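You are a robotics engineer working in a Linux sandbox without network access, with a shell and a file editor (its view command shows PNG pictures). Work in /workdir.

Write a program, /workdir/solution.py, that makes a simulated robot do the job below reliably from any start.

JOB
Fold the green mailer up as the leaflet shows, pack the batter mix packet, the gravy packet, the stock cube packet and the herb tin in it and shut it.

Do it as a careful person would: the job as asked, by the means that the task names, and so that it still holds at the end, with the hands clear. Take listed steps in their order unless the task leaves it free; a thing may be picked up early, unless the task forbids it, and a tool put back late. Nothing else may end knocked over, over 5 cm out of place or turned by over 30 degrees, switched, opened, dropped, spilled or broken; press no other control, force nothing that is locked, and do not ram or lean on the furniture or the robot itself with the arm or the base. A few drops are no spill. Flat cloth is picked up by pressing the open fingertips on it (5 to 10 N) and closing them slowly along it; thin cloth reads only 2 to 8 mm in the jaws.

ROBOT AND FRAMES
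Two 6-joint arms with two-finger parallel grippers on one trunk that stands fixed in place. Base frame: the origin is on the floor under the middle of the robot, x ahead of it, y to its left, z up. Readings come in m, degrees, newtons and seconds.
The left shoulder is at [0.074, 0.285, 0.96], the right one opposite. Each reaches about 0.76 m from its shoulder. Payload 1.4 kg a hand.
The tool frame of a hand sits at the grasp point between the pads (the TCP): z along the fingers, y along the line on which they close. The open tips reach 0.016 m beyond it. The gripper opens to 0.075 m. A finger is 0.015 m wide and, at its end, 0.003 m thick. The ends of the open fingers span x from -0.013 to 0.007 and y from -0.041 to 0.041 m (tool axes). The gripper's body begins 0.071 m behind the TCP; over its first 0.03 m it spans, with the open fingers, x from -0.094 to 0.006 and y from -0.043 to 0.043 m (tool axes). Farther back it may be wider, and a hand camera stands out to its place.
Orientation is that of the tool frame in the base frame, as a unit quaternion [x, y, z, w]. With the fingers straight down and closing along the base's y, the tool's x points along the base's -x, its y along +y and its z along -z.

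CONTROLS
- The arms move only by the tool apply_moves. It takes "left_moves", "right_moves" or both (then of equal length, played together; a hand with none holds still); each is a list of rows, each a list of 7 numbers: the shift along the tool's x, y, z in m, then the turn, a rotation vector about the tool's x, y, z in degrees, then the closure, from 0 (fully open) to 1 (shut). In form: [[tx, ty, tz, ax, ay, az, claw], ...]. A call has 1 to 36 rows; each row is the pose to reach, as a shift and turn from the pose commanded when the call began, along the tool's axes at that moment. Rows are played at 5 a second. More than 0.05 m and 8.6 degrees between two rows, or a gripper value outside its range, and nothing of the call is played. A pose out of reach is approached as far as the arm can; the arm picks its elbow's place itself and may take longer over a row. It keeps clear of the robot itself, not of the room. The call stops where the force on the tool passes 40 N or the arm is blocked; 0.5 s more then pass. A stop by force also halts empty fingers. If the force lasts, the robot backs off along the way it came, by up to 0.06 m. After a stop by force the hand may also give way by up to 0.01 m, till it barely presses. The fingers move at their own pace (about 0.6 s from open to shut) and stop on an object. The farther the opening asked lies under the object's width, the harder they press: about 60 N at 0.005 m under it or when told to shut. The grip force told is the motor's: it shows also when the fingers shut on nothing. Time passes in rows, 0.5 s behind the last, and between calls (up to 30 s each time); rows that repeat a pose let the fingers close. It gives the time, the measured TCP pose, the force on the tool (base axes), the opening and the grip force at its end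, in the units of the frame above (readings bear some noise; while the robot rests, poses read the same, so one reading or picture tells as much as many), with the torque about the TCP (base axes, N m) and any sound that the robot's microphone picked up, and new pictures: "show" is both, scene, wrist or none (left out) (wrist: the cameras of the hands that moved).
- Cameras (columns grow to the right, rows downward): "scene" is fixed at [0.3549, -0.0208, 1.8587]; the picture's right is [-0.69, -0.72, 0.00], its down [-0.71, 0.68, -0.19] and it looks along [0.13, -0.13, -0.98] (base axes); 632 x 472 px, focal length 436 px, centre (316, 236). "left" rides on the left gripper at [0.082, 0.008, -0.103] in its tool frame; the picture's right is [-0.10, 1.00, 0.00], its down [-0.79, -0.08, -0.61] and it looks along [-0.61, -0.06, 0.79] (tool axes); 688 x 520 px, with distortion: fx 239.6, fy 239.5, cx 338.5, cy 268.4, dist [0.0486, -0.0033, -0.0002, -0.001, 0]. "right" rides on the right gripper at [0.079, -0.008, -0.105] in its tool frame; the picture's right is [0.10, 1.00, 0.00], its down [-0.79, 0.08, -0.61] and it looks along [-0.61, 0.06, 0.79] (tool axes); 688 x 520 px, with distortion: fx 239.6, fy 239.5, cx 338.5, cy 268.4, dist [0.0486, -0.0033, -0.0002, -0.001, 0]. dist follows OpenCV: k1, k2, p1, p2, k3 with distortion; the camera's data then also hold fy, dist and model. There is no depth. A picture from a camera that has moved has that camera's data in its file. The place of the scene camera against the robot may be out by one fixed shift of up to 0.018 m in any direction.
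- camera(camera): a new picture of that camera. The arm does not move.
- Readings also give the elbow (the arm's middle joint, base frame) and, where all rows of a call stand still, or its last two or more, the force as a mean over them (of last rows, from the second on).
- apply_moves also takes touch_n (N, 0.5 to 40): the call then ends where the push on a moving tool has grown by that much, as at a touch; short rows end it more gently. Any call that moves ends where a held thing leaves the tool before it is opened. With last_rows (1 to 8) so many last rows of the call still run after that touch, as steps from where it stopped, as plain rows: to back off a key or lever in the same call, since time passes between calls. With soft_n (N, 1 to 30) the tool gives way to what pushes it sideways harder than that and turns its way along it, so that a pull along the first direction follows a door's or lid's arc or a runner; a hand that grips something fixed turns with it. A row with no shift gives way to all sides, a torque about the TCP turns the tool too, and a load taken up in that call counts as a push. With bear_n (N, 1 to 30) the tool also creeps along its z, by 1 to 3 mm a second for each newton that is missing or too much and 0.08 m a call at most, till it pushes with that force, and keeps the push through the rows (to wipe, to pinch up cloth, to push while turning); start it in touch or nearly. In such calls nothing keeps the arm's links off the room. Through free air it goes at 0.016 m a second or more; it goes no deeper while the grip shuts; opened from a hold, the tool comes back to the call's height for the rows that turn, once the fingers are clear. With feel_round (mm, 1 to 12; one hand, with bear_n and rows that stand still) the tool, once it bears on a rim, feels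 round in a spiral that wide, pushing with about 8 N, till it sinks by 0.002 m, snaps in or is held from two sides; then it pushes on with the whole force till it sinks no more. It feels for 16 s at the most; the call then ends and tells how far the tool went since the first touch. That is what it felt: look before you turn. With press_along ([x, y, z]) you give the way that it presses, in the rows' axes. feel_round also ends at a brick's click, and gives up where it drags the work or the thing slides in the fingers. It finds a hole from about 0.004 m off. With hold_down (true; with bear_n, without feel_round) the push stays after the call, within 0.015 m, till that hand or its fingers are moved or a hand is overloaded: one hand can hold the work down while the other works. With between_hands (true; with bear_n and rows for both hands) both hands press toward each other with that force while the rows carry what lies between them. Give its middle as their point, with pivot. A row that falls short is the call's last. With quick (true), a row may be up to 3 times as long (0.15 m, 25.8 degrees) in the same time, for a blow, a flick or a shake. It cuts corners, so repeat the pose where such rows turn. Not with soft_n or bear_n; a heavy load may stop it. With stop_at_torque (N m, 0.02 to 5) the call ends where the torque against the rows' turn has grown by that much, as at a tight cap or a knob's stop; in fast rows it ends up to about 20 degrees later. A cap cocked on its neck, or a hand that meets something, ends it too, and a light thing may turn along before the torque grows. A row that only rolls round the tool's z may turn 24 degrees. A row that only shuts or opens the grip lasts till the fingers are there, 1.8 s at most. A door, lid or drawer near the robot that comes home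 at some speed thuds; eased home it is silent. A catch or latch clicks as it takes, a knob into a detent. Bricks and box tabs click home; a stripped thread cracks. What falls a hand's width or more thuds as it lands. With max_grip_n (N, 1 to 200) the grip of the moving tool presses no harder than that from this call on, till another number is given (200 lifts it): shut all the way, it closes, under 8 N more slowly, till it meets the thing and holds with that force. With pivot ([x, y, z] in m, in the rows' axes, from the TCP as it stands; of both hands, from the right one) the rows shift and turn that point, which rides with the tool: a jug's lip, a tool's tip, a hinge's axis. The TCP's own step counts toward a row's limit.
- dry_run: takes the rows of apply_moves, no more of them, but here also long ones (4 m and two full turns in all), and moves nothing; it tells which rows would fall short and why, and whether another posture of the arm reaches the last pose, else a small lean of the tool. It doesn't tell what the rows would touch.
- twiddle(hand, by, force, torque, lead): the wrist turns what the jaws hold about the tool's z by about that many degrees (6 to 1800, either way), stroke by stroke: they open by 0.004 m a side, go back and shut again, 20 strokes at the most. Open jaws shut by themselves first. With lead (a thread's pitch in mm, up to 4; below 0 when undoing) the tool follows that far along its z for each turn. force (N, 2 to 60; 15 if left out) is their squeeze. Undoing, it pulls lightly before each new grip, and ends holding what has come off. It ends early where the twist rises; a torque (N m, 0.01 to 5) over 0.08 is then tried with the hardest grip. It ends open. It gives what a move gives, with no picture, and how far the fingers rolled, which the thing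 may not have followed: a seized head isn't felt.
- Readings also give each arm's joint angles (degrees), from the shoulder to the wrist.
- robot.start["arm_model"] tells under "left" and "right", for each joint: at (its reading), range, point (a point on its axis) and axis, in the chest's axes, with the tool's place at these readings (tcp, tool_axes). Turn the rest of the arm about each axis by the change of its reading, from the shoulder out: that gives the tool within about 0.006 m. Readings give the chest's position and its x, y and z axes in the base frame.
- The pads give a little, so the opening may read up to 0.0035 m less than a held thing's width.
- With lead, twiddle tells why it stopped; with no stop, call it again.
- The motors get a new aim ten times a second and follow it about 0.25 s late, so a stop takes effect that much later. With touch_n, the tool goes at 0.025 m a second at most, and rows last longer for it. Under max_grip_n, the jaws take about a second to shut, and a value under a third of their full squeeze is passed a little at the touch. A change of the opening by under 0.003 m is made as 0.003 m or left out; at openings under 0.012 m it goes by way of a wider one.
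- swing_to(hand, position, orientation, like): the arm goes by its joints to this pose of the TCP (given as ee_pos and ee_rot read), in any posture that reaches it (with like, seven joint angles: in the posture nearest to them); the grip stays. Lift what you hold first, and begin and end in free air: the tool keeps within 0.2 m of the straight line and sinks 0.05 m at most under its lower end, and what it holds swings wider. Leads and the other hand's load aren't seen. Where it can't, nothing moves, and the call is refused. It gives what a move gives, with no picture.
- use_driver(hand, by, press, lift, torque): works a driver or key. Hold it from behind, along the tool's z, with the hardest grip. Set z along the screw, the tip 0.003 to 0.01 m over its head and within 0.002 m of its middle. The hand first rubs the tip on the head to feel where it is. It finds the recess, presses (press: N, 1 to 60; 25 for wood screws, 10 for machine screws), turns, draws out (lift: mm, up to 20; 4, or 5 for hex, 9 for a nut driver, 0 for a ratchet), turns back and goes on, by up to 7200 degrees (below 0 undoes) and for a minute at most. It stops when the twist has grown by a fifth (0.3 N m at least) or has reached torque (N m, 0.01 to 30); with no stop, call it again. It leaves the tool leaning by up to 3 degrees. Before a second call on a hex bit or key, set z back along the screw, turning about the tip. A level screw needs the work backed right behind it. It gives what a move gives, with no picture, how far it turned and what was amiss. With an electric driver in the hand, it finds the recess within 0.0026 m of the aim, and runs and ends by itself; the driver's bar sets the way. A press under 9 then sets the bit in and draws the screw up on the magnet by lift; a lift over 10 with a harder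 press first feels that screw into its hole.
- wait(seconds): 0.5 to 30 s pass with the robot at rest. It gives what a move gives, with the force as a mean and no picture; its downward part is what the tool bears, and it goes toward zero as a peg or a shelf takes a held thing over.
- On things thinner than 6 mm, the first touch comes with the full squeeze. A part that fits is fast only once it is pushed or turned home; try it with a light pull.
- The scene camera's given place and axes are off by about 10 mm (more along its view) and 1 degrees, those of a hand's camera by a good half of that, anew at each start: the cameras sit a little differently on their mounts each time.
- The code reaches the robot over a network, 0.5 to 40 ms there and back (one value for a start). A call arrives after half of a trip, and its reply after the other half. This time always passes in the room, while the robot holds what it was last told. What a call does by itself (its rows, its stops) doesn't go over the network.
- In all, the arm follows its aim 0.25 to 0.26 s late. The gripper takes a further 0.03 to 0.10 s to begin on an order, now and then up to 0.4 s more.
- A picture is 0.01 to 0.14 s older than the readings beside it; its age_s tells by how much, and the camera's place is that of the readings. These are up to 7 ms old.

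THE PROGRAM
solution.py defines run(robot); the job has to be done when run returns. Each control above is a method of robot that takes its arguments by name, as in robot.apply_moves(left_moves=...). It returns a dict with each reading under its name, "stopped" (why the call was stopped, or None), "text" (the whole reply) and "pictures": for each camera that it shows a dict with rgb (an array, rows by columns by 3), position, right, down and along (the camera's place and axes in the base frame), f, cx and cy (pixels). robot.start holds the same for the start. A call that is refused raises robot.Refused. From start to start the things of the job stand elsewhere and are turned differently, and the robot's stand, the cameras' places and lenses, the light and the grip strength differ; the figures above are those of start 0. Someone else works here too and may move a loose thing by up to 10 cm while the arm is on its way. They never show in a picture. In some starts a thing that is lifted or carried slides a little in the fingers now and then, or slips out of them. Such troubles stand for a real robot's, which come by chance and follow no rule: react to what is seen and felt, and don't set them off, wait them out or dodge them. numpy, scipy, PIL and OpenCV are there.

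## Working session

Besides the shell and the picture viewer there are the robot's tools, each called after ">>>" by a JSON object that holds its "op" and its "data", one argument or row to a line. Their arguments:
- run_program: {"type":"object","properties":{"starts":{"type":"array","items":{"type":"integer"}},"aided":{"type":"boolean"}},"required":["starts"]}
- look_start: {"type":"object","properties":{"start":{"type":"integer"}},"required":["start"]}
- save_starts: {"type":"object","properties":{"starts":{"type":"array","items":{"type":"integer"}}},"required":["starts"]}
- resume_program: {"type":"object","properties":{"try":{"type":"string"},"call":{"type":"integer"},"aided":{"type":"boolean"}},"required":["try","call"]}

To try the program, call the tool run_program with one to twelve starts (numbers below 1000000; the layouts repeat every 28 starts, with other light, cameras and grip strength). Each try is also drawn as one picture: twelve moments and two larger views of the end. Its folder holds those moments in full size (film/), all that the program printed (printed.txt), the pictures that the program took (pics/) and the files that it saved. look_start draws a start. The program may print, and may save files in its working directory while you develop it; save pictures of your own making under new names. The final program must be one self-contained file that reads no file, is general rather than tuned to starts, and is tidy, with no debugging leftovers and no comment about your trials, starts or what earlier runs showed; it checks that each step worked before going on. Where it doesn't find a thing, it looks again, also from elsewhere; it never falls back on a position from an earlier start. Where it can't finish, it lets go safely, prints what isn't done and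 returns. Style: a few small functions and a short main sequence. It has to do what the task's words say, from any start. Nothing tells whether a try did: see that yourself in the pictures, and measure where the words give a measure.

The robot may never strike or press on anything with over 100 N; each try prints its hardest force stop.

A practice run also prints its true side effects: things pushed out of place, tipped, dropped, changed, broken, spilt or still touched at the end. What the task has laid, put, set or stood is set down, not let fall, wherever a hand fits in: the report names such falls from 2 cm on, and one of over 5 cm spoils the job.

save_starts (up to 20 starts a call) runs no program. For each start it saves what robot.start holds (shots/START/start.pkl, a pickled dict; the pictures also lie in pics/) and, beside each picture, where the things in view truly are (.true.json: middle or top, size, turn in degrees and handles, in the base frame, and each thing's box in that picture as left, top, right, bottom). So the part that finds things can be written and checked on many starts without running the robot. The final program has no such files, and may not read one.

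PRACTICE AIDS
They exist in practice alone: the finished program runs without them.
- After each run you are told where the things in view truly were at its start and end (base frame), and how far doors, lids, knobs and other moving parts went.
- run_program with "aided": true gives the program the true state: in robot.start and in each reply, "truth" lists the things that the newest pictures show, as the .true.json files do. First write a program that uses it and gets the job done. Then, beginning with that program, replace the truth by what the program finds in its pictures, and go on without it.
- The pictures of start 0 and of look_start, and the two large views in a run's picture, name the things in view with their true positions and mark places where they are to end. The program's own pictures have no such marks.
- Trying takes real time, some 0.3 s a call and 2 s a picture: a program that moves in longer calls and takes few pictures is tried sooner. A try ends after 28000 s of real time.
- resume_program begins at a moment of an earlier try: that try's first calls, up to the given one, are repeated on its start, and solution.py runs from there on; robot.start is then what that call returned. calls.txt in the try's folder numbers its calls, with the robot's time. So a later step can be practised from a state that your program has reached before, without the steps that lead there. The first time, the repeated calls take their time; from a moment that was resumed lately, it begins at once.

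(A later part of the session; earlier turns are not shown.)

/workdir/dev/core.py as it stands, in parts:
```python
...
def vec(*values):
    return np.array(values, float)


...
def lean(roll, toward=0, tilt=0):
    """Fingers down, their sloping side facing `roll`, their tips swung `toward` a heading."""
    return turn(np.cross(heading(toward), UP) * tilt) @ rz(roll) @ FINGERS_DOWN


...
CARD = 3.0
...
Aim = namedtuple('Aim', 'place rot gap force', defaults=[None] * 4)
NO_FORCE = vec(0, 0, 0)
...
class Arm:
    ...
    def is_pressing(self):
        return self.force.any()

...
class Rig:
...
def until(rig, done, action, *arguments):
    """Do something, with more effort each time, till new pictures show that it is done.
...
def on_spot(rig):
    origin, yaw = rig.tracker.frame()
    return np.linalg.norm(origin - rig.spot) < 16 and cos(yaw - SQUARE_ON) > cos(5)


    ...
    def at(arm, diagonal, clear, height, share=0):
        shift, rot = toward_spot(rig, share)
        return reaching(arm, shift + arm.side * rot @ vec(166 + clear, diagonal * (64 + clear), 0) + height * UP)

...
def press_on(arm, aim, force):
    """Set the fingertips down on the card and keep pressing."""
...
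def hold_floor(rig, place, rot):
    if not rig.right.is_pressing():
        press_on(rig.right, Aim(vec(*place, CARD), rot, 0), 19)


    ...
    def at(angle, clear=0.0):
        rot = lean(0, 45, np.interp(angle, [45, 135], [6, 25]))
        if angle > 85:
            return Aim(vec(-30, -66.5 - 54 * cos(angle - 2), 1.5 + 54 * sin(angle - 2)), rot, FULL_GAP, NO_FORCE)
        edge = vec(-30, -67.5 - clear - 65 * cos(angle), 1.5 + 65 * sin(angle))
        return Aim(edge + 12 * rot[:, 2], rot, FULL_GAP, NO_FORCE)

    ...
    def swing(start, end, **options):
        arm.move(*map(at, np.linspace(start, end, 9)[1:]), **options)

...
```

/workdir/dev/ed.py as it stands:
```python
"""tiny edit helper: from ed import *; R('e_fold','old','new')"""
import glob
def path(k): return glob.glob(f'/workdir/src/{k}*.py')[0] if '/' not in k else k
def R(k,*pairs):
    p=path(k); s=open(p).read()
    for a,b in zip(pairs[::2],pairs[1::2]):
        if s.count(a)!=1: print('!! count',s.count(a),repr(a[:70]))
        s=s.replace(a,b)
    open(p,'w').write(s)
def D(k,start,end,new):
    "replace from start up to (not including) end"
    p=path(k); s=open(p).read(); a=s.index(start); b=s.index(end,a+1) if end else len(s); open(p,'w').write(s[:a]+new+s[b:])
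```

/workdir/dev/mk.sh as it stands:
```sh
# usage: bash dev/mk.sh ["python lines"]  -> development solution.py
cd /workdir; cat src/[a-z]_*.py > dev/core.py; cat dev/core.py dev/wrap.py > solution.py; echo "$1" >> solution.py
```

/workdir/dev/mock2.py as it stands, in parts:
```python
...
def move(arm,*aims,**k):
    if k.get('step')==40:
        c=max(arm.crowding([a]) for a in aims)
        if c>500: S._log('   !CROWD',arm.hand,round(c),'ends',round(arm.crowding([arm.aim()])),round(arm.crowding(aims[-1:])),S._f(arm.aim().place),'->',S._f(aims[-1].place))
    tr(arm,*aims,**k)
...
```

```bash
cd /workdir/dev; python3 - <<'E'
from ed import *
R('e','''def hold_floor(rig, place, rot):
    if not rig.right.is_pressing():
        press_on(rig.right, Aim(vec(*place, CARD), rot, 0), 19)''','''def hold_floor(rig, place, rot, gap=0):
    if not rig.right.is_pressing():
        press_on(rig.right, Aim(vec(*place, CARD), rot, gap), 19)''',
"hold_floor(rig, (85, -25), lean(200, 178, 28))","hold_floor(rig, (40, -13), lean(130, 130, 32), 46)",
'''    def swing(start, end, **options):
        arm.move(*map(at, np.linspace(start, end, 9)[1:]), **options)

    until(rig, lambda: rig.angle('back') > 16, lift_lid)
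''','''    def swing(start, end, **options):
        arm.move(*(at(angle, lever=np.interp(angle, [20, 65, 134], [120, 145, 105]))
                   for angle in np.linspace(start, end, 9)[1:]), **options)

    until(rig, lambda: on_spot(rig), carry_to_spot)
    until(rig, lambda: rig.angle('back') > 16, lift_lid)
''','''    def at(angle, x=-78, lever=120):''','''    def at(angle, x=-78, lever=120, press=0):''',
'''[58, 48, 28])), 0, NO_FORCE)''','''[58, 48, 28])), 0,
                   press * vec(0, 0.1, -1))''',
'''    arm.move(at(136, -55, 85), at(138, -35, 54), at(151 + 2 * effort, -35, 54)._replace(force=vec(0, -4, -10)),
''','''    arm.move(at(137, -55, 82, 3), at(140, -35, 56, 6), at(151 + 2 * effort, -35, 54, 11),
''')
E
cd ..; bash dev/mk.sh "STOP=r'^(?!slide).* [3]\$|fold_side.* 1'"; python3 dev/mock2.py 7 | tail -3; cat dev/mock2.py | head -40
```

```text
== #291 fold_side right 1 t=443 real=5
mock done 291 calls 59 pictures 443 s
"""offline kinematic check of the dev solution.py: python3 dev/mock2.py START"""
import sys,os,pickle,importlib.util,numpy as np
from scipy.spatial.transform import Rotation as Rot
sp=importlib.util.spec_from_file_location('sol','/workdir/solution.py'); S=importlib.util.module_from_spec(sp); sp.loader.exec_module(S)
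class Mock:
    class Refused(Exception): pass
    def __init__(s,st):
        s.start=pickle.load(open(f'/workdir/shots/{st}/start.pkl','rb'))
        if S.RESUME: s.start.update(pickle.load(open(S.RESUME,'rb'))[0]['reply']); s.start.pop('truth',0); s.start.pop('heard',0)
        s.P={h:S.read_pose(s.start,h) for h in S.SIDE}; s.c={h:0 for h in s.P}; s.t=0; s.n=0; s.pics=0
    def reply(s):
        r=dict(s.start); r['clock']=s.t; r['text']=''
        for h,(p,R) in s.P.items(): r[h+'_ee_pos']=list(p/1000); r[h+'_ee_rot']=list(Rot.from_matrix(R).as_quat()); r[h+'_finger_gap']=0.075*(1-s.c[h])
        return r
    def apply_moves(s,**kw):
        s.n+=1
        for h in s.P:
            rows=kw.get(h+'_moves')
            if rows is None: continue
            assert 1<=len(rows)<=36; p0,R0=s.P[h]; n=len(rows); worst=99
            for row in rows:
                p,R=p0+R0@np.array(row[:3])*1000,R0@S.turn(row[3:6])
                if np.linalg.norm(p-s.P[h][0])>50 or np.linalg.norm(S.turn_between(R,s.P[h][1]))>8.6: S._log('ROW TOO LONG',h)
                assert 0<=row[6]<=1; s.P[h]=(p,R); s.c[h]=row[6]
                m,r=S.arm_balls(h,S.joints_for(h,p,R),75*(1-row[6])); worst=min(worst,(S.box_distance(m,*S.TRUNK)-r)[6:].min())
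            if worst<5: S._log('   !TRUNK',h,round(worst))
        s.t+=0.5+0.2*n; return s.reply()
    def wait(s,seconds): s.n+=1; s.t+=seconds; return s.reply()
def look(rig):
    m.pics+=3; rig.touched,rig.unsure=False,[]; rig.clicks.update(left=2,right=2); return [S.View('scene',m.start['pictures']['scene'],m.start)]
def glance(rig,h): m.pics+=1
S.Rig.look,S.Rig.glance=look,glance
tr=S.Arm.move
def move(arm,*aims,**k):
    if k.get('step')==40:
        c=max(arm.crowding([a]) for a in aims)
        if c>500: S._log('   !CROWD',arm.hand,round(c),'ends',round(arm.crowding([arm.aim()])),round(arm.crowding(aims[-1:])),S._f(arm.aim().place),'->',S._f(aims[-1].place))
    tr(arm,*aims,**k)
S.Arm.move=move
os.makedirs('/tmp/mock',exist_ok=True); os.chdir('/tmp/mock')
```

>>> {"op": "run_program", "data": {
  "starts": [3,7,12,13],
  "aided": true
}}

```text
start 3: the program ran to its end; ended at 818 s after 579 calls; force stops 1, the hardest at 40 N; side effects: none; picture: runs/119_start3/film.png
truly, at the start (base frame, m): green mailer middle [0.414, 0.246, 0.741], turned -85.0 degrees; batter mix packet middle [0.499, -0.105, 0.755], turned -40.0 degrees; green mailer inside top [0.418, 0.246, 0.743], turned -85.0 degrees; gravy packet middle [0.448, -0.158, 0.754], turned -46.0 degrees; stock cube packet middle [0.397, -0.212, 0.753], turned -41.0 degrees; herb tin middle [0.347, -0.266, 0.754], turned -47.0 degrees; green mailer front wall middle [0.315, 0.237, 0.741], turned to 0.0 degrees (shut 90.0, open 0.0); green mailer right front ear middle [0.328, 0.103, 0.741], turned to -0.0 degrees (shut 90.0, open 0.0); green mailer right outer wall middle [0.426, 0.106, 0.741], turned to 0.0 degrees (shut 90.0, open 0.0); green mailer right wall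 top middle [0.43, 0.07, 0.741], turned to 0.0 degrees (shut 90.0, open 0.0); green mailer right inner wall middle [0.433, 0.035, 0.741], turned to 0.0 degrees (shut 90.0, open 0.0); green mailer back wall middle [0.512, 0.255, 0.741], turned to -0.0 degrees (shut 90.0, open 0.0); green mailer left front ear middle [0.304, 0.371, 0.741], turned to -0.0 degrees (shut 90.0, open 0.0); green mailer right back ear middle [0.523, 0.12, 0.741], turned to 0.0 degrees (shut 90.0, open 0.0); green mailer left outer wall middle [0.401, 0.386, 0.741], turned to 0.0 degrees (shut 90.0, open 0.0); green mailer left wall top middle [0.398, 0.422, 0.741], turned to 0.0 degrees (shut 90.0, open 0.0)
truly, at the end (base frame, m): green mailer middle [0.376, 0.07, 0.741], turned -89.0 degrees; batter mix packet middle [0.499, -0.106, 0.755], turned -41.0 degrees; green mailer inside top [0.38, 0.07, 0.743], turned -89.0 degrees; gravy packet middle [0.448, -0.16, 0.754], turned -46.0 degrees; stock cube packet middle [0.397, -0.213, 0.753], turned -42.0 degrees; herb tin middle [0.346, -0.267, 0.754], turned -47.0 degrees; green mailer left lid wing middle [0.443, 0.192, 0.873], turned to -3.5 degrees (shut 90.0, open 0.0); green mailer left wall top middle [0.374, 0.175, 0.807], turned to 80.4 degrees (shut 90.0, open 0.0); green mailer right lid wing middle [0.446, -0.05, 0.873], turned to 1.3 degrees (shut 90.0, open 0.0); green mailer right wall top middle [0.378, -0.035, 0.807], turned to 80.7 degrees (shut 90.0, open 0.0); green mailer left outer wall middle [0.374, 0.178, 0.774], turned to 89.6 degrees (shut 90.0, open 0.0); green mailer left inner wall middle [0.374, 0.171, 0.776], turned to 98.9 degrees (shut 90.0, open 0.0); green mailer left front ear middle [0.337, 0.174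, 0.773], turned to 89.6 degrees (shut 90.0, open 0.0); green mailer left back ear middle [0.411, 0.176, 0.773], turned to 89.6 degrees (shut 90.0, open 0.0); green mailer right outer wall middle [0.378, -0.039, 0.774], turned to 89.6 degrees (shut 90.0, open 0.0); green mailer right inner wall middle [0.378, -0.032, 0.776], turned to 98.6 degrees (shut 90.0, open 0.0)
truly, parts that move: green mailer front wall turns from 90 (shut) to 0 (open) degrees: 0 at the start, 0 to 149.8 on the way, 89.6 at the end; green mailer right front ear turns from 90 (shut) to 0 (open) degrees: -0 at the start, -38.7 to 156.7 on the way, 89.6 at the end; green mailer right outer wall turns from 90 (shut) to 0 (open) degrees: 0 at the start, 0 to 90.4 on the way, 89.6 at the end; green mailer right wall top turns from 90 (shut) to 0 (open) degrees: 0 at the start, 0 to 97.8 on the way, 80.7 at the end; green mailer right inner wall turns from 90 (shut) to 0 (open) degrees: 0 at the start, 0 to 110.7 on the way, 98.6 at the end; green mailer back wall turns from 90 (shut) to 0 (open) degrees: -0 at the start, -0.1 to 150.8 on the way, 89.4 at the end; green mailer left front ear turns from 90 (shut) to 0 (open) degrees: -0 at the start, -38.7 to 155.9 on the way, 89.6 at the end; green mailer right back ear turns from 90 (shut) to 0 (open) degrees: 0 at the start, -37.4 to 141.8 on the way, 89.6 at the end
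Stopped in crease_side: stopped in row 7 (right hand): the force on the tool passed its limit at 40 N (the readings are from after the stop); the commanded pose is now the measured one
Stopped in pack_item: the batter mix packet isn't where it was seen
Stopped in pack_item: the batter mix packet isn't where it was seen
Stopped in pack_item: the batter mix packet isn't where it was seen
== #579 pack_item batte 3 t=818 real=1533

start 7: the program ran to its end; ended at 796 s after 601 calls; force stops 0; side effects: none; picture: runs/119_start7/film.png
truly, at the start (base frame, m): green mailer middle [0.451, 0.272, 0.741], turned -142.0 degrees; batter mix packet middle [0.659, -0.172, 0.755], turned -89.0 degrees; green mailer inside top [0.453, 0.269, 0.743], turned -142.0 degrees; gravy packet middle [0.585, -0.17, 0.754], turned -94.0 degrees; stock cube packet middle [0.511, -0.167, 0.753], turned -90.0 degrees; herb tin middle [0.437, -0.164, 0.754], turned -95.0 degrees; green mailer right inner wall middle [0.283, 0.141, 0.741], turned to 0.0 degrees (shut 90.0, open 0.0); green mailer right wall top middle [0.311, 0.163, 0.741], turned to 0.0 degrees (shut 90.0, open 0.0); green mailer right outer wall middle [0.339, 0.185, 0.741], turned to 0.0 degrees (shut 90.0, open 0.0); green mailer right back ear middle [0.404, 0.112, 0.741], turned to 0.0 degrees (shut 90.0, open 0.0); green mailer right front ear middle [0.284, 0.266, 0.741], turned to -0.0 degrees (shut 90.0, open 0.0); green mailer right lid wing middle [0.477, 0.042, 0.741], turned to 0.0 degrees (shut 90.0, open 0.0); green mailer back wall middle [0.512, 0.194, 0.741], turned to -0.0 degrees (shut 90.0, open 0.0); green mailer front wall middle [0.39, 0.35, 0.741], turned to 0.0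 degrees (shut 90.0, open 0.0); green mailer lid middle [0.572, 0.117, 0.741], turned to 0.0 degrees (shut 90.0, open 0.0); pot stand frame middle [0.555, -0.565, 0.749], turned -90.0 degrees
truly, at the end (base frame, m): green mailer middle [0.39, 0.067, 0.741], turned -91.0 degrees; batter mix packet middle [0.659, -0.173, 0.755], turned -88.0 degrees; green mailer inside top [0.394, 0.067, 0.743], turned -91.0 degrees; gravy packet middle [0.422, 0.009, 0.753], turned -95.0 degrees; stock cube packet middle [0.506, -0.166, 0.753], turned -94.0 degrees; herb tin middle [0.437, -0.167, 0.754], turned -94.0 degrees; green mailer right wall top middle [0.387, -0.038, 0.807], turned to 81.9 degrees (shut 90.0, open 0.0); green mailer left wall top middle [0.392, 0.172, 0.807], turned to 80.8 degrees (shut 90.0, open 0.0); green mailer left front ear middle [0.355, 0.173, 0.773], turned to 89.6 degrees (shut 90.0, open 0.0); green mailer right inner wall middle [0.387, -0.034, 0.775], turned to 97.4 degrees (shut 90.0, open 0.0); green mailer lid middle [0.458, 0.066, 0.871], turned to -0.3 degrees (shut 90.0, open 0.0); green mailer right outer wall middle [0.387, -0.041, 0.774], turned to 89.6 degrees (shut 90.0, open 0.0); green mailer left inner wall middle [0.392, 0.169, 0.776], turned to 98.5 degrees (shut 90.0, open 0.0); green mailer right lid wing middle [0.455, -0.056, 0.873], turned to 1.3 degrees (shut 90.0, open 0.0); green mailer left outer wall middle [0.392, 0.176, 0.774], turned to 89.6 degrees (shut 90.0, open 0.0); green mailer front wall middle [0.323, 0.069, 0.774], turned to 89.3 degrees (shut 90.0, open 0.0)
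truly, parts that move: green mailer right inner wall turns from 90 (shut) to 0 (open) degrees: 0 at the start, 0 to 99.9 on the way, 97.4 at the end; green mailer right wall top turns from 90 (shut) to 0 (open) degrees: 0 at the start, 0 to 98.5 on the way, 81.9 at the end; green mailer right outer wall turns from 90 (shut) to 0 (open) degrees: 0 at the start, 0 to 90.4 on the way, 89.6 at the end; green mailer right back ear turns from 90 (shut) to 0 (open) degrees: 0 at the start, -36.5 to 143.6 on the way, 89.6 at the end; green mailer right front ear turns from 90 (shut) to 0 (open) degrees: -0 at the start, -53.5 to 153 on the way, 89.6 at the end; green mailer right lid wing turns from 90 (shut) to 0 (open) degrees: 0 at the start, 0 to 3 on the way, 1.3 at the end; green mailer back wall turns from 90 (shut) to 0 (open) degrees: -0 at the start, -0.1 to 150.7 on the way, 89.4 at the end; green mailer front wall turns from 90 (shut) to 0 (open) degrees: 0 at the start, 0 to 153.7 on the way, 89.3 at the end
Stopped in pack_item: the fingers don't get down beside the gravy packet
EXC Refused('it found no way there; nothing moved') [('play', 914), ('stay', 766), ('call', 1765), ('call', 68)]

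start 12: the program ran to its end; ended at 573 s after 411 calls; force stops 0; side effects: kit box front is still touched; picture: runs/119_start12/film.png
truly, at the start (base frame, m): green mailer middle [0.46, 0.295, 0.741], turned -121.0 degrees; batter mix packet middle [0.398, -0.112, 0.755], turned 111.0 degrees; green mailer inside top [0.464, 0.292, 0.743], turned -121.0 degrees; gravy packet middle [0.468, -0.089, 0.754], turned 106.0 degrees; stock cube packet middle [0.539, -0.066, 0.753], turned 110.0 degrees; herb tin middle [0.609, -0.043, 0.754], turned 105.0 degrees; green mailer right front ear middle [0.307, 0.229, 0.741], turned to -0.0 degrees (shut 90.0, open 0.0); green mailer right outer wall middle [0.388, 0.174, 0.741], turned to 0.0 degrees (shut 90.0, open 0.0); green mailer right wall top middle [0.369, 0.143, 0.741], turned to 0.0 degrees (shut 90.0, open 0.0); green mailer front wall middle [0.375, 0.345, 0.741], turned to 0.0 degrees (shut 90.0, open 0.0); green mailer right inner wall middle [0.351, 0.112, 0.741], turned to 0.0 degrees (shut 90.0, open 0.0); green mailer right back ear middle [0.475, 0.129, 0.741], turned to 0.0 degrees (shut 90.0, open 0.0); green mailer back wall middle [0.545, 0.244, 0.741], turned to -0.0 degrees (shut 90.0, open 0.0); green mailer left front ear middle [0.446, 0.46, 0.741], turned to -0.0 degrees (shut 90.0, open 0.0); green mailer left outer wall middle [0.533, 0.416, 0.741], turned to 0.0 degrees (shut 90.0, open 0.0); green mailer right lid wing middle [0.568, 0.089, 0.741], turned to 0.0 degrees (shut 90.0, open 0.0)
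truly, at the end (base frame, m): green mailer middle [0.375, 0.24, 0.742], turned -91.0 degrees; batter mix packet middle [0.398, -0.112, 0.755], turned 111.0 degrees; green mailer inside top [0.379, 0.24, 0.743], turned -91.0 degrees; gravy packet middle [0.468, -0.089, 0.754], turned 106.0 degrees; stock cube packet middle [0.539, -0.066, 0.753], turned 110.0 degrees; herb tin middle [0.609, -0.043, 0.754], turned 105.0 degrees; green mailer front wall middle [0.308, 0.24, 0.774], turned to 88.6 degrees (shut 90.0, open 0.0); green mailer left front ear middle [0.339, 0.346, 0.773], turned to 89.0 degrees (shut 90.0, open 0.0); green mailer right inner wall middle [0.373, 0.052, 0.809], turned to 1.3 degrees (shut 90.0, open 0.0); green mailer left outer wall middle [0.377, 0.381, 0.742], turned to 0.6 degrees (shut 90.0, open 0.0); green mailer right wall top middle [0.373, 0.079, 0.785], turned to 1.3 degrees (shut 90.0, open 0.0); green mailer left back ear middle [0.43, 0.345, 0.783], turned to 88.2 degrees (shut 90.0, open 0.0); green mailer left wall top middle [0.377, 0.417, 0.742], turned to 0.0 degrees (shut 90.0, open 0.0); green mailer right outer wall middle [0.374, 0.106, 0.762], turned to 39.6 degrees (shut 90.0, open 0.0); green mailer right front ear middle [0.337, 0.135, 0.773], turned to 89.1 degrees (shut 90.0, open 0.0); green mailer back wall middle [0.456, 0.239, 0.771], turned to 63.4 degrees (shut 90.0, open 0.0)
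truly, parts that move: green mailer right front ear turns from 90 (shut) to 0 (open) degrees: -0 at the start, -52.3 to 155.8 on the way, 89.1 at the end; green mailer right outer wall turns from 90 (shut) to 0 (open) degrees: 0 at the start, 0 to 81.8 on the way, 39.6 at the end; green mailer right wall top turns from 90 (shut) to 0 (open) degrees: 0 at the start, -0.3 to 11.4 on the way, 1.3 at the end; green mailer front wall turns from 90 (shut) to 0 (open) degrees: 0 at the start, 0 to 153.9 on the way, 88.6 at the end; green mailer right inner wall turns from 90 (shut) to 0 (open) degrees: 0 at the start, -0.1 to 10.6 on the way, 1.3 at the end; green mailer right back ear turns from 90 (shut) to 0 (open) degrees: 0 at the start, -37 to 148.5 on the way, 85 at the end; green mailer back wall turns from 90 (shut) to 0 (open) degrees: -0 at the start, -0.1 to 150.7 on the way, 63.4 at the end; green mailer left front ear turns from 90 (shut) to 0 (open) degrees: -0 at the start, -54.6 to 154.5 on the way, 89 at the end
== #411 set_back right 3 t=573 real=994

start 13: the program ran to its end; ended at 983 s after 745 calls; force stops 0; side effects: none; picture: runs/119_start13/film.png
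truly, at the start (base frame, m): green mailer middle [0.454, 0.107, 0.741], turned -37.0 degrees; batter mix packet middle [0.509, -0.339, 0.755], turned 94.0 degrees; green mailer inside top [0.457, 0.11, 0.743], turned -37.0 degrees; gravy packet middle [0.583, -0.337, 0.754], turned 89.0 degrees; stock cube packet middle [0.657, -0.336, 0.753], turned 93.0 degrees; herb tin middle [0.731, -0.334, 0.754], turned 88.0 degrees; green mailer left front ear middle [0.288, 0.111, 0.741], turned to -0.0 degrees (shut 90.0, open 0.0); green mailer front wall middle [0.394, 0.029, 0.741], turned to 0.0 degrees (shut 90.0, open 0.0); green mailer left outer wall middle [0.342, 0.193, 0.741], turned to 0.0 degrees (shut 90.0, open 0.0); green mailer left wall top middle [0.314, 0.215, 0.741], turned to 0.0 degrees (shut 90.0, open 0.0); green mailer left inner wall middle [0.286, 0.236, 0.741], turned to 0.0 degrees (shut 90.0, open 0.0); green mailer right front ear middle [0.502, -0.052, 0.741], turned to -0.0 degrees (shut 90.0, open 0.0); green mailer left back ear middle [0.407, 0.267, 0.741], turned to 0.0 degrees (shut 90.0, open 0.0); green mailer right outer wall middle [0.566, 0.022, 0.741], turned to 0.0 degrees (shut 90.0, open 0.0); green mailer back wall middle [0.515, 0.186, 0.741], turned to -0.0 degrees (shut 90.0, open 0.0); green mailer right wall top middle [0.595, 0.0, 0.741], turned to 0.0 degrees (shut 90.0, open 0.0)
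truly, at the end (base frame, m): green mailer middle [0.386, 0.05, 0.741], turned -90.0 degrees; batter mix packet middle [0.363, 0.071, 0.754], turned -92.0 degrees; green mailer inside top [0.39, 0.05, 0.743], turned -90.0 degrees; gravy packet middle [0.419, 0.013, 0.753], turned -90.0 degrees; stock cube packet middle [0.421, 0.098, 0.752], turned -91.0 degrees; herb tin middle [0.364, 0.004, 0.764], turned 89.0 degrees; green mailer left wall top middle [0.386, 0.155, 0.807], turned to 80.8 degrees (shut 90.0, open 0.0); green mailer right wall top middle [0.386, -0.055, 0.807], turned to 81.5 degrees (shut 90.0, open 0.0); green mailer lid middle [0.455, 0.05, 0.871], turned to -1.0 degrees (shut 90.0, open 0.0); green mailer left front ear middle [0.349, 0.155, 0.773], turned to 89.6 degrees (shut 90.0, open 0.0); green mailer front wall middle [0.319, 0.05, 0.774], turned to 89.1 degrees (shut 90.0, open 0.0); green mailer right inner wall middle [0.386, -0.051, 0.775], turned to 97.8 degrees (shut 90.0, open 0.0); green mailer left inner wall middle [0.386, 0.151, 0.776], turned to 98.5 degrees (shut 90.0, open 0.0); green mailer right front ear middle [0.349, -0.055, 0.773], turned to 89.6 degrees (shut 90.0, open 0.0); green mailer left outer wall middle [0.386, 0.158, 0.774], turned to 89.6 degrees (shut 90.0, open 0.0); green mailer right outer wall middle [0.386, -0.059, 0.774], turned to 89.6 degrees (shut 90.0, open 0.0)
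truly, parts that move: green mailer left front ear turns from 90 (shut) to 0 (open) degrees: -0 at the start, -69 to 156.8 on the way, 89.6 at the end; green mailer front wall turns from 90 (shut) to 0 (open) degrees: 0 at the start, -0.1 to 158.3 on the way, 89.1 at the end; green mailer left outer wall turns from 90 (shut) to 0 (open) degrees: 0 at the start, 0 to 90.4 on the way, 89.6 at the end; green mailer left wall top turns from 90 (shut) to 0 (open) degrees: 0 at the start, 0 to 98.8 on the way, 80.8 at the end; green mailer left inner wall turns from 90 (shut) to 0 (open) degrees: 0 at the start, 0 to 102.7 on the way, 98.5 at the end; green mailer right front ear turns from 90 (shut) to 0 (open) degrees: -0 at the start, -69 to 154.6 on the way, 89.6 at the end; green mailer left back ear turns from 90 (shut) to 0 (open) degrees: 0 at the start, -46.1 to 152.7 on the way, 89.6 at the end; green mailer right outer wall turns from 90 (shut) to 0 (open) degrees: 0 at the start, 0 to 90.4 on the way, 89.6 at the end
EXC Refused('it found no way there; nothing moved') [('play', 914), ('stay', 766), ('call', 1765), ('call', 68)]
```

```bash
cd /workdir; cat > dev/brief.sh <<'E'
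# usage: brief.sh RUN -> one line of checkpoints for each start, and the warnings
for d in /workdir/runs/$1_start*; do echo "--- $(basename $d)"; grep -E "^==|^EXC|   !#" $d/log.txt | grep -v STEP | sed -E 's/ t=[0-9]+ real=[0-9]+//; s/^== //; s/ 0$//; s/^ +//; s/out of reach, approached as fa?r?/OOR/; s/ right/ R/; s/ left/ L/' | cut -c1-${2:-70} | tr '\n' '|'; echo; done
E
bash dev/brief.sh 119
```

```text
--- 119_start12
#15 slide_blank|#42 raise_front|#42 lift_front_edge|#87 raise_back|#87 lift_lid|#87 pinch_up_wing|#178 carry_to_spot|#198 fold_flaps R|#240 fold_flaps R 1|#268 fold_flaps L|#313 fold_flaps L 1|#343 fold_side R|#343 crease_side R|#370 set_back R|#385 set_back R 1|#398 set_back R 2|#411 set_back R 3|
--- 119_start13
#15 slide_blank|#45 slide_blank 1|#70 raise_front|#70 lift_front_edge|#115 raise_back|#115 lift_lid|#115 pinch_up_wing|#206 carry_to_spot|#225 fold_flaps R|#272 fold_flaps R 1|#300 fold_flaps L|#350 fold_side R|#350 crease_side R|#377 set_back R|!#412 heard click, click|#430 fold_side L|#430 flatten_wing L|#447 crease_side L|!#493 heard click, click|#519 carry_to_spot|#543 pack_item batte|#584 pack_item gravy|#622 pack_item stock|#663 pack_item herb |#743 carry_to_spot|!#744 L hand OOR row 23 (row 23: the arm would meet the other arm; sho|!#744 GAP 3|EXC Refused('it found no way there; nothing moved') [('play', 914), ('|
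--- 119_start3
#15 slide_blank|#38 raise_front|#38 lift_front_edge|#59 lift_front_edge 1|#72 lift_front_edge 2|!#80 GAP 4|#109 raise_back|#109 lift_lid|#109 pinch_up_wing|#200 fold_flaps R|#243 fold_flaps R 1|#272 fold_flaps L|#317 fold_side R|#317 crease_side R|#344 set_back R|!#385 heard click, click|#403 fold_side L|#403 flatten_wing L|#420 crease_side L|!#430 stopped stopped in row 7 (right hand): the force on the tool pas|#440 crease_side L 1|!#491 heard click, click|#520 carry_to_spot|#543 pack_item batte|#555 pack_item batte 1|#567 pack_item batte 2|#579 pack_item batte 3|
--- 119_start7
#15 slide_blank|#45 slide_blank 1|#72 slide_blank 2|#93 raise_front|#93 lift_front_edge|#138 raise_back|#138 lift_lid|#138 pinch_up_wing|#229 fold_flaps R|#272 fold_flaps R 1|#301 fold_flaps L|#346 fold_side R|#346 crease_side R|#373 set_back R|!#408 heard click, click|#426 fold_side L|#426 flatten_wing L|#443 crease_side L|!#491 heard click, click|#513 carry_to_spot|#538 pack_item gravy|#560 pack_item gravy 1|#599 carry_to_spot|!#600 L hand OOR row 25 (row 25: the arm would meet the other arm; sho|!#600 GAP -1|EXC Refused('it found no way there; nothing moved') [('play', 914), ('|
```

```bash
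cd /workdir; awk '/== #198 fold_flaps/,0' runs/119_start12/log.txt | cut -c1-170 | grep -v 'touch_down\|press_on\|LOOK [lr] \|grip_front\| grip ' | sed 's/ real=.*//'
```

```text
== #198 fold_flaps right 0 t=293
#207 fold_flap r(129 -116 19) e(7 -3 -5) F(2 -1 0) g0 
#215 fold_flap r(70 -39 27) e(1 3 1) F(4 0 1) g0 LFe=-21 RFe=152 
#217 fold_flap r(116 -25 21) e(2 -1 -6) F(-2 2 0) g0 RFe=103 
#218 fold_flap r(137 -23 103) e(-4 2 3) F(-3 1 0) g0 RFe=88 
#221 fold_flap r(132 104 20) e(3 -7 -4) F(2 -3 1) g0 
#229 fold_flap r(72 45 25) e(3 2 0) F(5 -3 0) g0 B=76 RBe=148 
#231 fold_flap r(118 28 20) e(4 3 -7) F(-1 1 0) g0 RFe=70 RBe=85 
#232 fold_flap r(141 11 95) e(-1 4 0) F(-1 2 0) g0 
#240 LOOK slr 0.85 at(370 244 -91) err(2 6 0) RFe~73/70 RBe~88/85
== #240 fold_flaps right 1 t=355
#249 fold_flap r(155 -50 20) e(8 -7 -7) F(1 -1 0) g0 
#257 fold_flap r(69 -43 27) e(1 1 1) F(3 0 1) g0 RFe=156 
#259 fold_flap r(116 -25 21) e(2 -1 -6) F(-3 1 0) g0 RFe=102 
#260 fold_flap r(137 -22 99) e(-4 2 0) F(-2 1 0) g0 RFe=92 
#268 LOOK slr 0.82 at(372 243 -91) err(1 5 1) RFe~98/92
== #268 fold_flaps left 0 t=394
#277 fold_flap l(-125 -115 26) e(2 -5 2) F(0 0 1) g0 
#285 fold_flap l(-68 -39 28) e(1 3 2) F(-1 1 0) g0 M+(0 2 0 t0) LFe=154 
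#287 fold_flap l(-112 -23 25) e(2 1 -2) F(1 -1 1) g0 LFe=96 
#288 fold_flap l(-124 -22 101) e(0 2 -5) F(-1 -1 -1) g0 LFe=89 
#291 fold_flap l(-144 123 33) e(-14 7 9) F(-2 2 1) g0 M+(4 4 -2 t0) LBe=-3 
#302 fold_flap l(-71 53 34) e(-2 6 5) F(0 0 1) g0 B=42 
#304 fold_flap l(-119 32 31) e(-5 2 -3) F(1 -1 0) g0 
#305 fold_flap l(-135 1 98) e(-1 -2 -3) F(0 1 0) g0 
#308 withdraw<fold_flaps r(68 -66 120) e(-6 3 3) F(0 -1 0) g30 M+(-1 -2 0 t0) LBe=-5 
#313 LOOK slr 0.58 at(377 239 -93) err(2 4 1) B~57/42 LFe~89/89 LBe~-12/-5 RFe~100/91
== #313 fold_flaps left 1 t=450
#322 fold_flap l(-134 150 27) e(-1 2 3) F(2 -3 1) g0 
#332 fold_flap l(-72 72 40) e(-5 6 7) F(-1 -2 1) g0 Lid=-0 LBe=153 
#334 fold_flap l(-118 55 46) e(-4 3 -2) F(2 -1 0) g0 LBe=89 
#335 fold_flap l(-136 25 112) e(-2 0 -4) F(0 0 -1) g0 
#338 withdraw<fold_flaps r(67 -62 121) e(-7 4 4) F(0 0 0) g30 RFe=83 
#343 LOOK slr 0.91 at(375 238 -92) err(1 4 1) LBe~88/88 RFe~100/83
== #343 STEP fold the side walls t=487
== #343 fold_side right 0 t=487
== #343 crease_side right 0 t=487
#353 crease_side r(261 -33 11) e(0 2 1) F(2 -1 2) g0 
#356 tip_up l(-41 -56 86) e(1 -4 1) F(1 -2 0) g2 M+(1 -2 0 t20) B=44 
#358 crease_side r(226 -33 6) e(4 2 -2) F(4 -2 1) g0 M+(-3 -1 0 t19) 
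#359 crease_side r(221 -34 22) e(1 1 -3) F(1 -1 -2) g0 l(-48 -77 40) e(-6 -4 -1) F(-1 0 14) g2 M+(0 -3 0 t0) RO=10 RT=8 RI=7 
#366 crease_side r(135 -10 105) e(1 0 -3) F(1 -2 0) g29 RFe=89 RO=82 RT=6 RI=5 
#367 crease_side r(251 -29 128) e(1 1 -2) F(1 0 0) g0 RO=40 RT=1 RI=1 
#370 LOOK sr 0.82 at(371 240 -92) err(0 4 1) RFe~102/89 RO~43/40
== #370 set_back right 0 t=526
#373 set_back r(136 163 57) e(6 0 -5) F(3 -3 1) g0 
#381 set_back r(132 82 108) e(2 -1 -4) F(2 1 -1) g0 M+(-3 3 2 t3) F=92 RW=2 
#382 set_back r(201 97 128) e(1 3 -4) F(0 2 0) g0 F=89 B=63 
#385 LOOK sr 0.82 at(374 241 -91) err(0 3 0) B~63/63 RFe~104/89
== #385 set_back right 1 t=543
#388 set_back r(135 138 87) e(5 0 -4) F(3 -3 0) g0 
#394 set_back r(134 79 107) e(4 1 -6) F(3 2 -3) g0 M+(0 1 0 t4) F=92 
#395 set_back r(200 99 131) e(0 6 -1) F(-1 3 0) g0 F=89 
#398 LOOK sr 0.88 at(375 242 -91) err(1 3 0) B~63/63 RFe~105/89
== #398 set_back right 2 t=558
#401 set_back r(135 136 85) e(5 -1 -6) F(3 -4 0) g0 
#407 set_back r(134 75 109) e(4 2 -4) F(2 3 -2) g0 M+(-1 1 1 t4) F=92 
#408 set_back r(201 97 131) e(1 3 0) F(-2 2 0) g0 F=88 
#411 LOOK sr 0.86 at(375 242 -90) err(0 2 1) B~63/63 LBe~96/88 RFe~106/89
== #411 set_back right 3 t=573
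```

```bash
cd /workdir; ls; wc -l src/*.py; cat src/a_base.py
```

```text
dev
pics
runs
shots
solution.py
src
src_091
src_094
src_100
src_109
src_115
start0
view
  182 src/a_base.py
  125 src/b_model.py
  320 src/c_track.py
  311 src/d_rig.py
  573 src/e_fold.py
  200 src/f_pack.py
   27 src/g_main.py
 1738 total
"""Fold the green mailer, pack the three packets and the herb tin in it, and shut it.

A model of the mailer's panels is fitted to the pictures. The fit tells where the mailer
lies, how far each crease is folded, and how far the arms are off their readings. Each
step is planned from that fit, checked with new pictures, and repeated if it fell short.

Lengths are in mm, angles in degrees and forces in N. In the mailer's frame the origin
lies on the table under the middle of its floor, x points to its right wall and y to its lid.
"""
import re
from collections import Counter, namedtuple

import cv2
import numpy as np
from scipy.ndimage import map_coordinates
from scipy.optimize import least_squares
from scipy.spatial.distance import cdist
from scipy.spatial.transform import Rotation

TABLE = 740.0
SIDE = {'left': -1, 'right': 1}
OTHER = {'left': 'right', 'right': 'left'}


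class Unfinished(Exception):
    """A step that can't be done."""


class Stopped(Exception):
    """A hand met something that it didn't expect."""


# ---------------------------------------------------------------- geometry

def vec(*values):
    return np.array(values, float)


def unit(v):
    return v / (np.linalg.norm(v, axis=-1, keepdims=True) + 1e-12)


def cos(angle):
    return np.cos(np.radians(angle))


def sin(angle):
    return np.sin(np.radians(angle))


def atan(y, x):
    return np.degrees(np.arctan2(y, x))


def heading(angle):
    return vec(cos(angle), sin(angle), 0)


def turn(rotation_vector):
    return cv2.Rodrigues(np.radians(np.array(rotation_vector, float)))[0]


def turn_between(a, b):
    """The rotation vector, in a's axes, that takes orientation a to b."""
    return np.degrees(cv2.Rodrigues(a.T @ b)[0].ravel())


def rx(angle):
    return turn([angle, 0, 0])


def rz(angle):
    return turn([0, 0, angle])


def blend(a, b, share):
    return a @ turn(share * turn_between(a, b))


def box_distance(points, low, high):
    return np.linalg.norm(points - np.clip(points, low, high), axis=-1)


UP, LEVEL = vec(0, 0, 1), vec(1, 1, 0)
FINGERS_DOWN = np.diag([-1.0, 1, -1])


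def lean(roll, toward=0, tilt=0):
    """Fingers down, their sloping side facing `roll`, their tips swung `toward` a heading."""
    return turn(np.cross(heading(toward), UP) * tilt) @ rz(roll) @ FINGERS_DOWN


# ---------------------------------------------------------------- the arms' build

JOINT_LOW = vec(-148, -88, 2, -88, 2, -118)
JOINT_HIGH = vec(173, 118, 175, 88, 178, 118)
JOINT_ZERO = vec(0, 0, 90, 90, 90, 0)
JOINT_POINTS = vec((60, 0, 919.1), (80, 0, 960), (80, 0, 1224), (325, 0, 1284), (325, 0, 1210), (325, 0, 1174.7))
JOINT_STIFFNESS = vec(80, 80, 80, 10, 10, 10) * 1000 * np.pi / 180    # N mm a degree
FINGERTIP = vec(-3, 0, 16)
FULL_GAP = 75.0
TRUNK = vec((-70, -430, 830), (170, 430, 890))

Posture = namedtuple('Posture', 'tcp rot points axes')


def posture(hand, joints):
    """The tool's pose and the joints' axes in the base frame."""
    s = -SIDE[hand]
    shoulder = vec(0, 300 * s, 0)
    rest_axes = vec((0, 0, -s), (0, 1, 0), (0, 1, 0), (0, 1, 0), (s, 0, 0), (0, 0, s))
    rot, shift, points, axes = np.eye(3), shoulder, [], []
    for point, axis, angle in zip(JOINT_POINTS, rest_axes, joints - JOINT_ZERO):
        points.append(rot @ point + shift)
        axes.append(rot @ axis)
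        rot = rot @ turn(axis * angle)
        shift = points[-1] - rot @ point
    return Posture(rot @ vec(281, 0, 1043.7) + shift, rot @ FINGERS_DOWN, np.array(points), np.array(axes))


def joints_for(hand, tcp, rot):
    """The joint angles of a tool pose. Those of a pose out of reach lie outside their range."""
    s = -SIDE[hand]
    wrist = tcp + rot @ vec(-44, 0, -166.3) - vec(60, 300 * s, 960)
    azimuth = atan(wrist[1], wrist[0])
    m = rz(-azimuth) @ rot @ FINGERS_DOWN
    pitch, swing, roll = atan(m[0, 2], m[2, 2]), atan(-m[1, 2], np.hypot(m[1, 0], m[1, 1])), atan(m[1, 0], m[1, 1])
    out, up = np.hypot(*wrist[:2]) - 20 + 74 * sin(pitch), wrist[2] + 74 * cos(pitch)
    upper, fore = 264, np.hypot(245, 60)
    elbow = np.degrees(np.arccos(np.clip((out ** 2 + up ** 2 - upper ** 2 - fore ** 2) / (2 * upper * fore), -1, 1)))
    lift = atan(out, up) - atan(fore * sin(elbow), upper + fore * cos(elbow))
    bend = elbow + atan(60, 245) if elbow > 0 else upper + fore - np.hypot(out, up)
    return vec(-s * azimuth, lift, bend, pitch - lift - bend + 180, 90 + s * swing, s * roll)


def joint_room(joints):
    """How far the nearest joint is from its limit; a stretched elbow counts as one."""
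    return min((joints - JOINT_LOW).min(), (JOINT_HIGH - joints).min(), joints[2] - 25)


def nearest_joints(hand, place, rot, point, errors):
    """Joint readings that bring a point of the tool to a place, giving up some lean if need be."""
    true = joints_for(hand, place - rot @ point, rot)
    error = errors(true - errors(true))
    if joint_room(true - error) >= 3:
        return true - error

    def miss(joints):
        pose = posture(hand, joints + error)
        return np.r_[pose.tcp + pose.rot @ point - place, 0.3 * turn_between(pose.rot, rot)]

    low, high = JOINT_LOW + vec(3, 3, 26, 3, 3, 3), JOINT_HIGH - 3
    return least_squares(miss, np.clip(true - error, low + 1, high - 1), bounds=(low, high), max_nfev=30).x


def weight_torques(hand, joints):
    """What the arm's own weight loads each joint with, in N m."""
    pose = posture(hand, joints)
    p = pose.points
    links = ((1.2, (p[1] + p[2]) / 2), (1.0, (p[2] + p[3]) / 2), (0.45, p[4]), (0.4, p[5]),
             (0.6, pose.tcp + pose.rot @ vec(-40, 0, -110)))
    levers = np.cross(pose.axes, UP)
    torques = np.zeros(6)
    for carried_by, (mass, middle) in enumerate(links, 2):
        torques[:carried_by] += mass * 9.81e-3 * np.sum((middle - p) * levers, axis=1)[:carried_by]
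    return torques


def arm_balls(hand, joints, gap):
    """Middles and radii of balls that fill the arm. The last three are its camera and bracket."""
    pose = posture(hand, joints)
    p = pose.points
    limbs = [*np.linspace(p[1], p[2], 6), *np.linspace(p[2], p[3], 6)[1:], p[4] + 30 * -SIDE[hand] * pose.axes[4]]
    tool = [(-44, 0, z, 38) for z in (-165, -135)]
    tool += [(x, y, -90, 26) for x in (-72, -44, -16) for y in (-28, 28)]
    for s in (-1, 1):
        tool += [(x, s * (gap / 2 + y), z, r) for x, y, z, r in
                 ((-3, 1, 11, 6), (-6, 1, 0, 9), (-11, 1, -14, 13), (-10, 4, -34, 16), (-28, 4, -36, 16),
                  (-12, 8, -58, 18), (-44, 8, -60, 18))]
    tool = np.array(tool + [(25, 0, -112, 16), (52, 0, -118, 16), (86, 0, -112, 28)])
    middles = np.r_[limbs, pose.tcp + tool[:, :3] @ pose.rot.T]
    return middles, np.r_[np.full(len(limbs), 46), tool[:, 3]]
```

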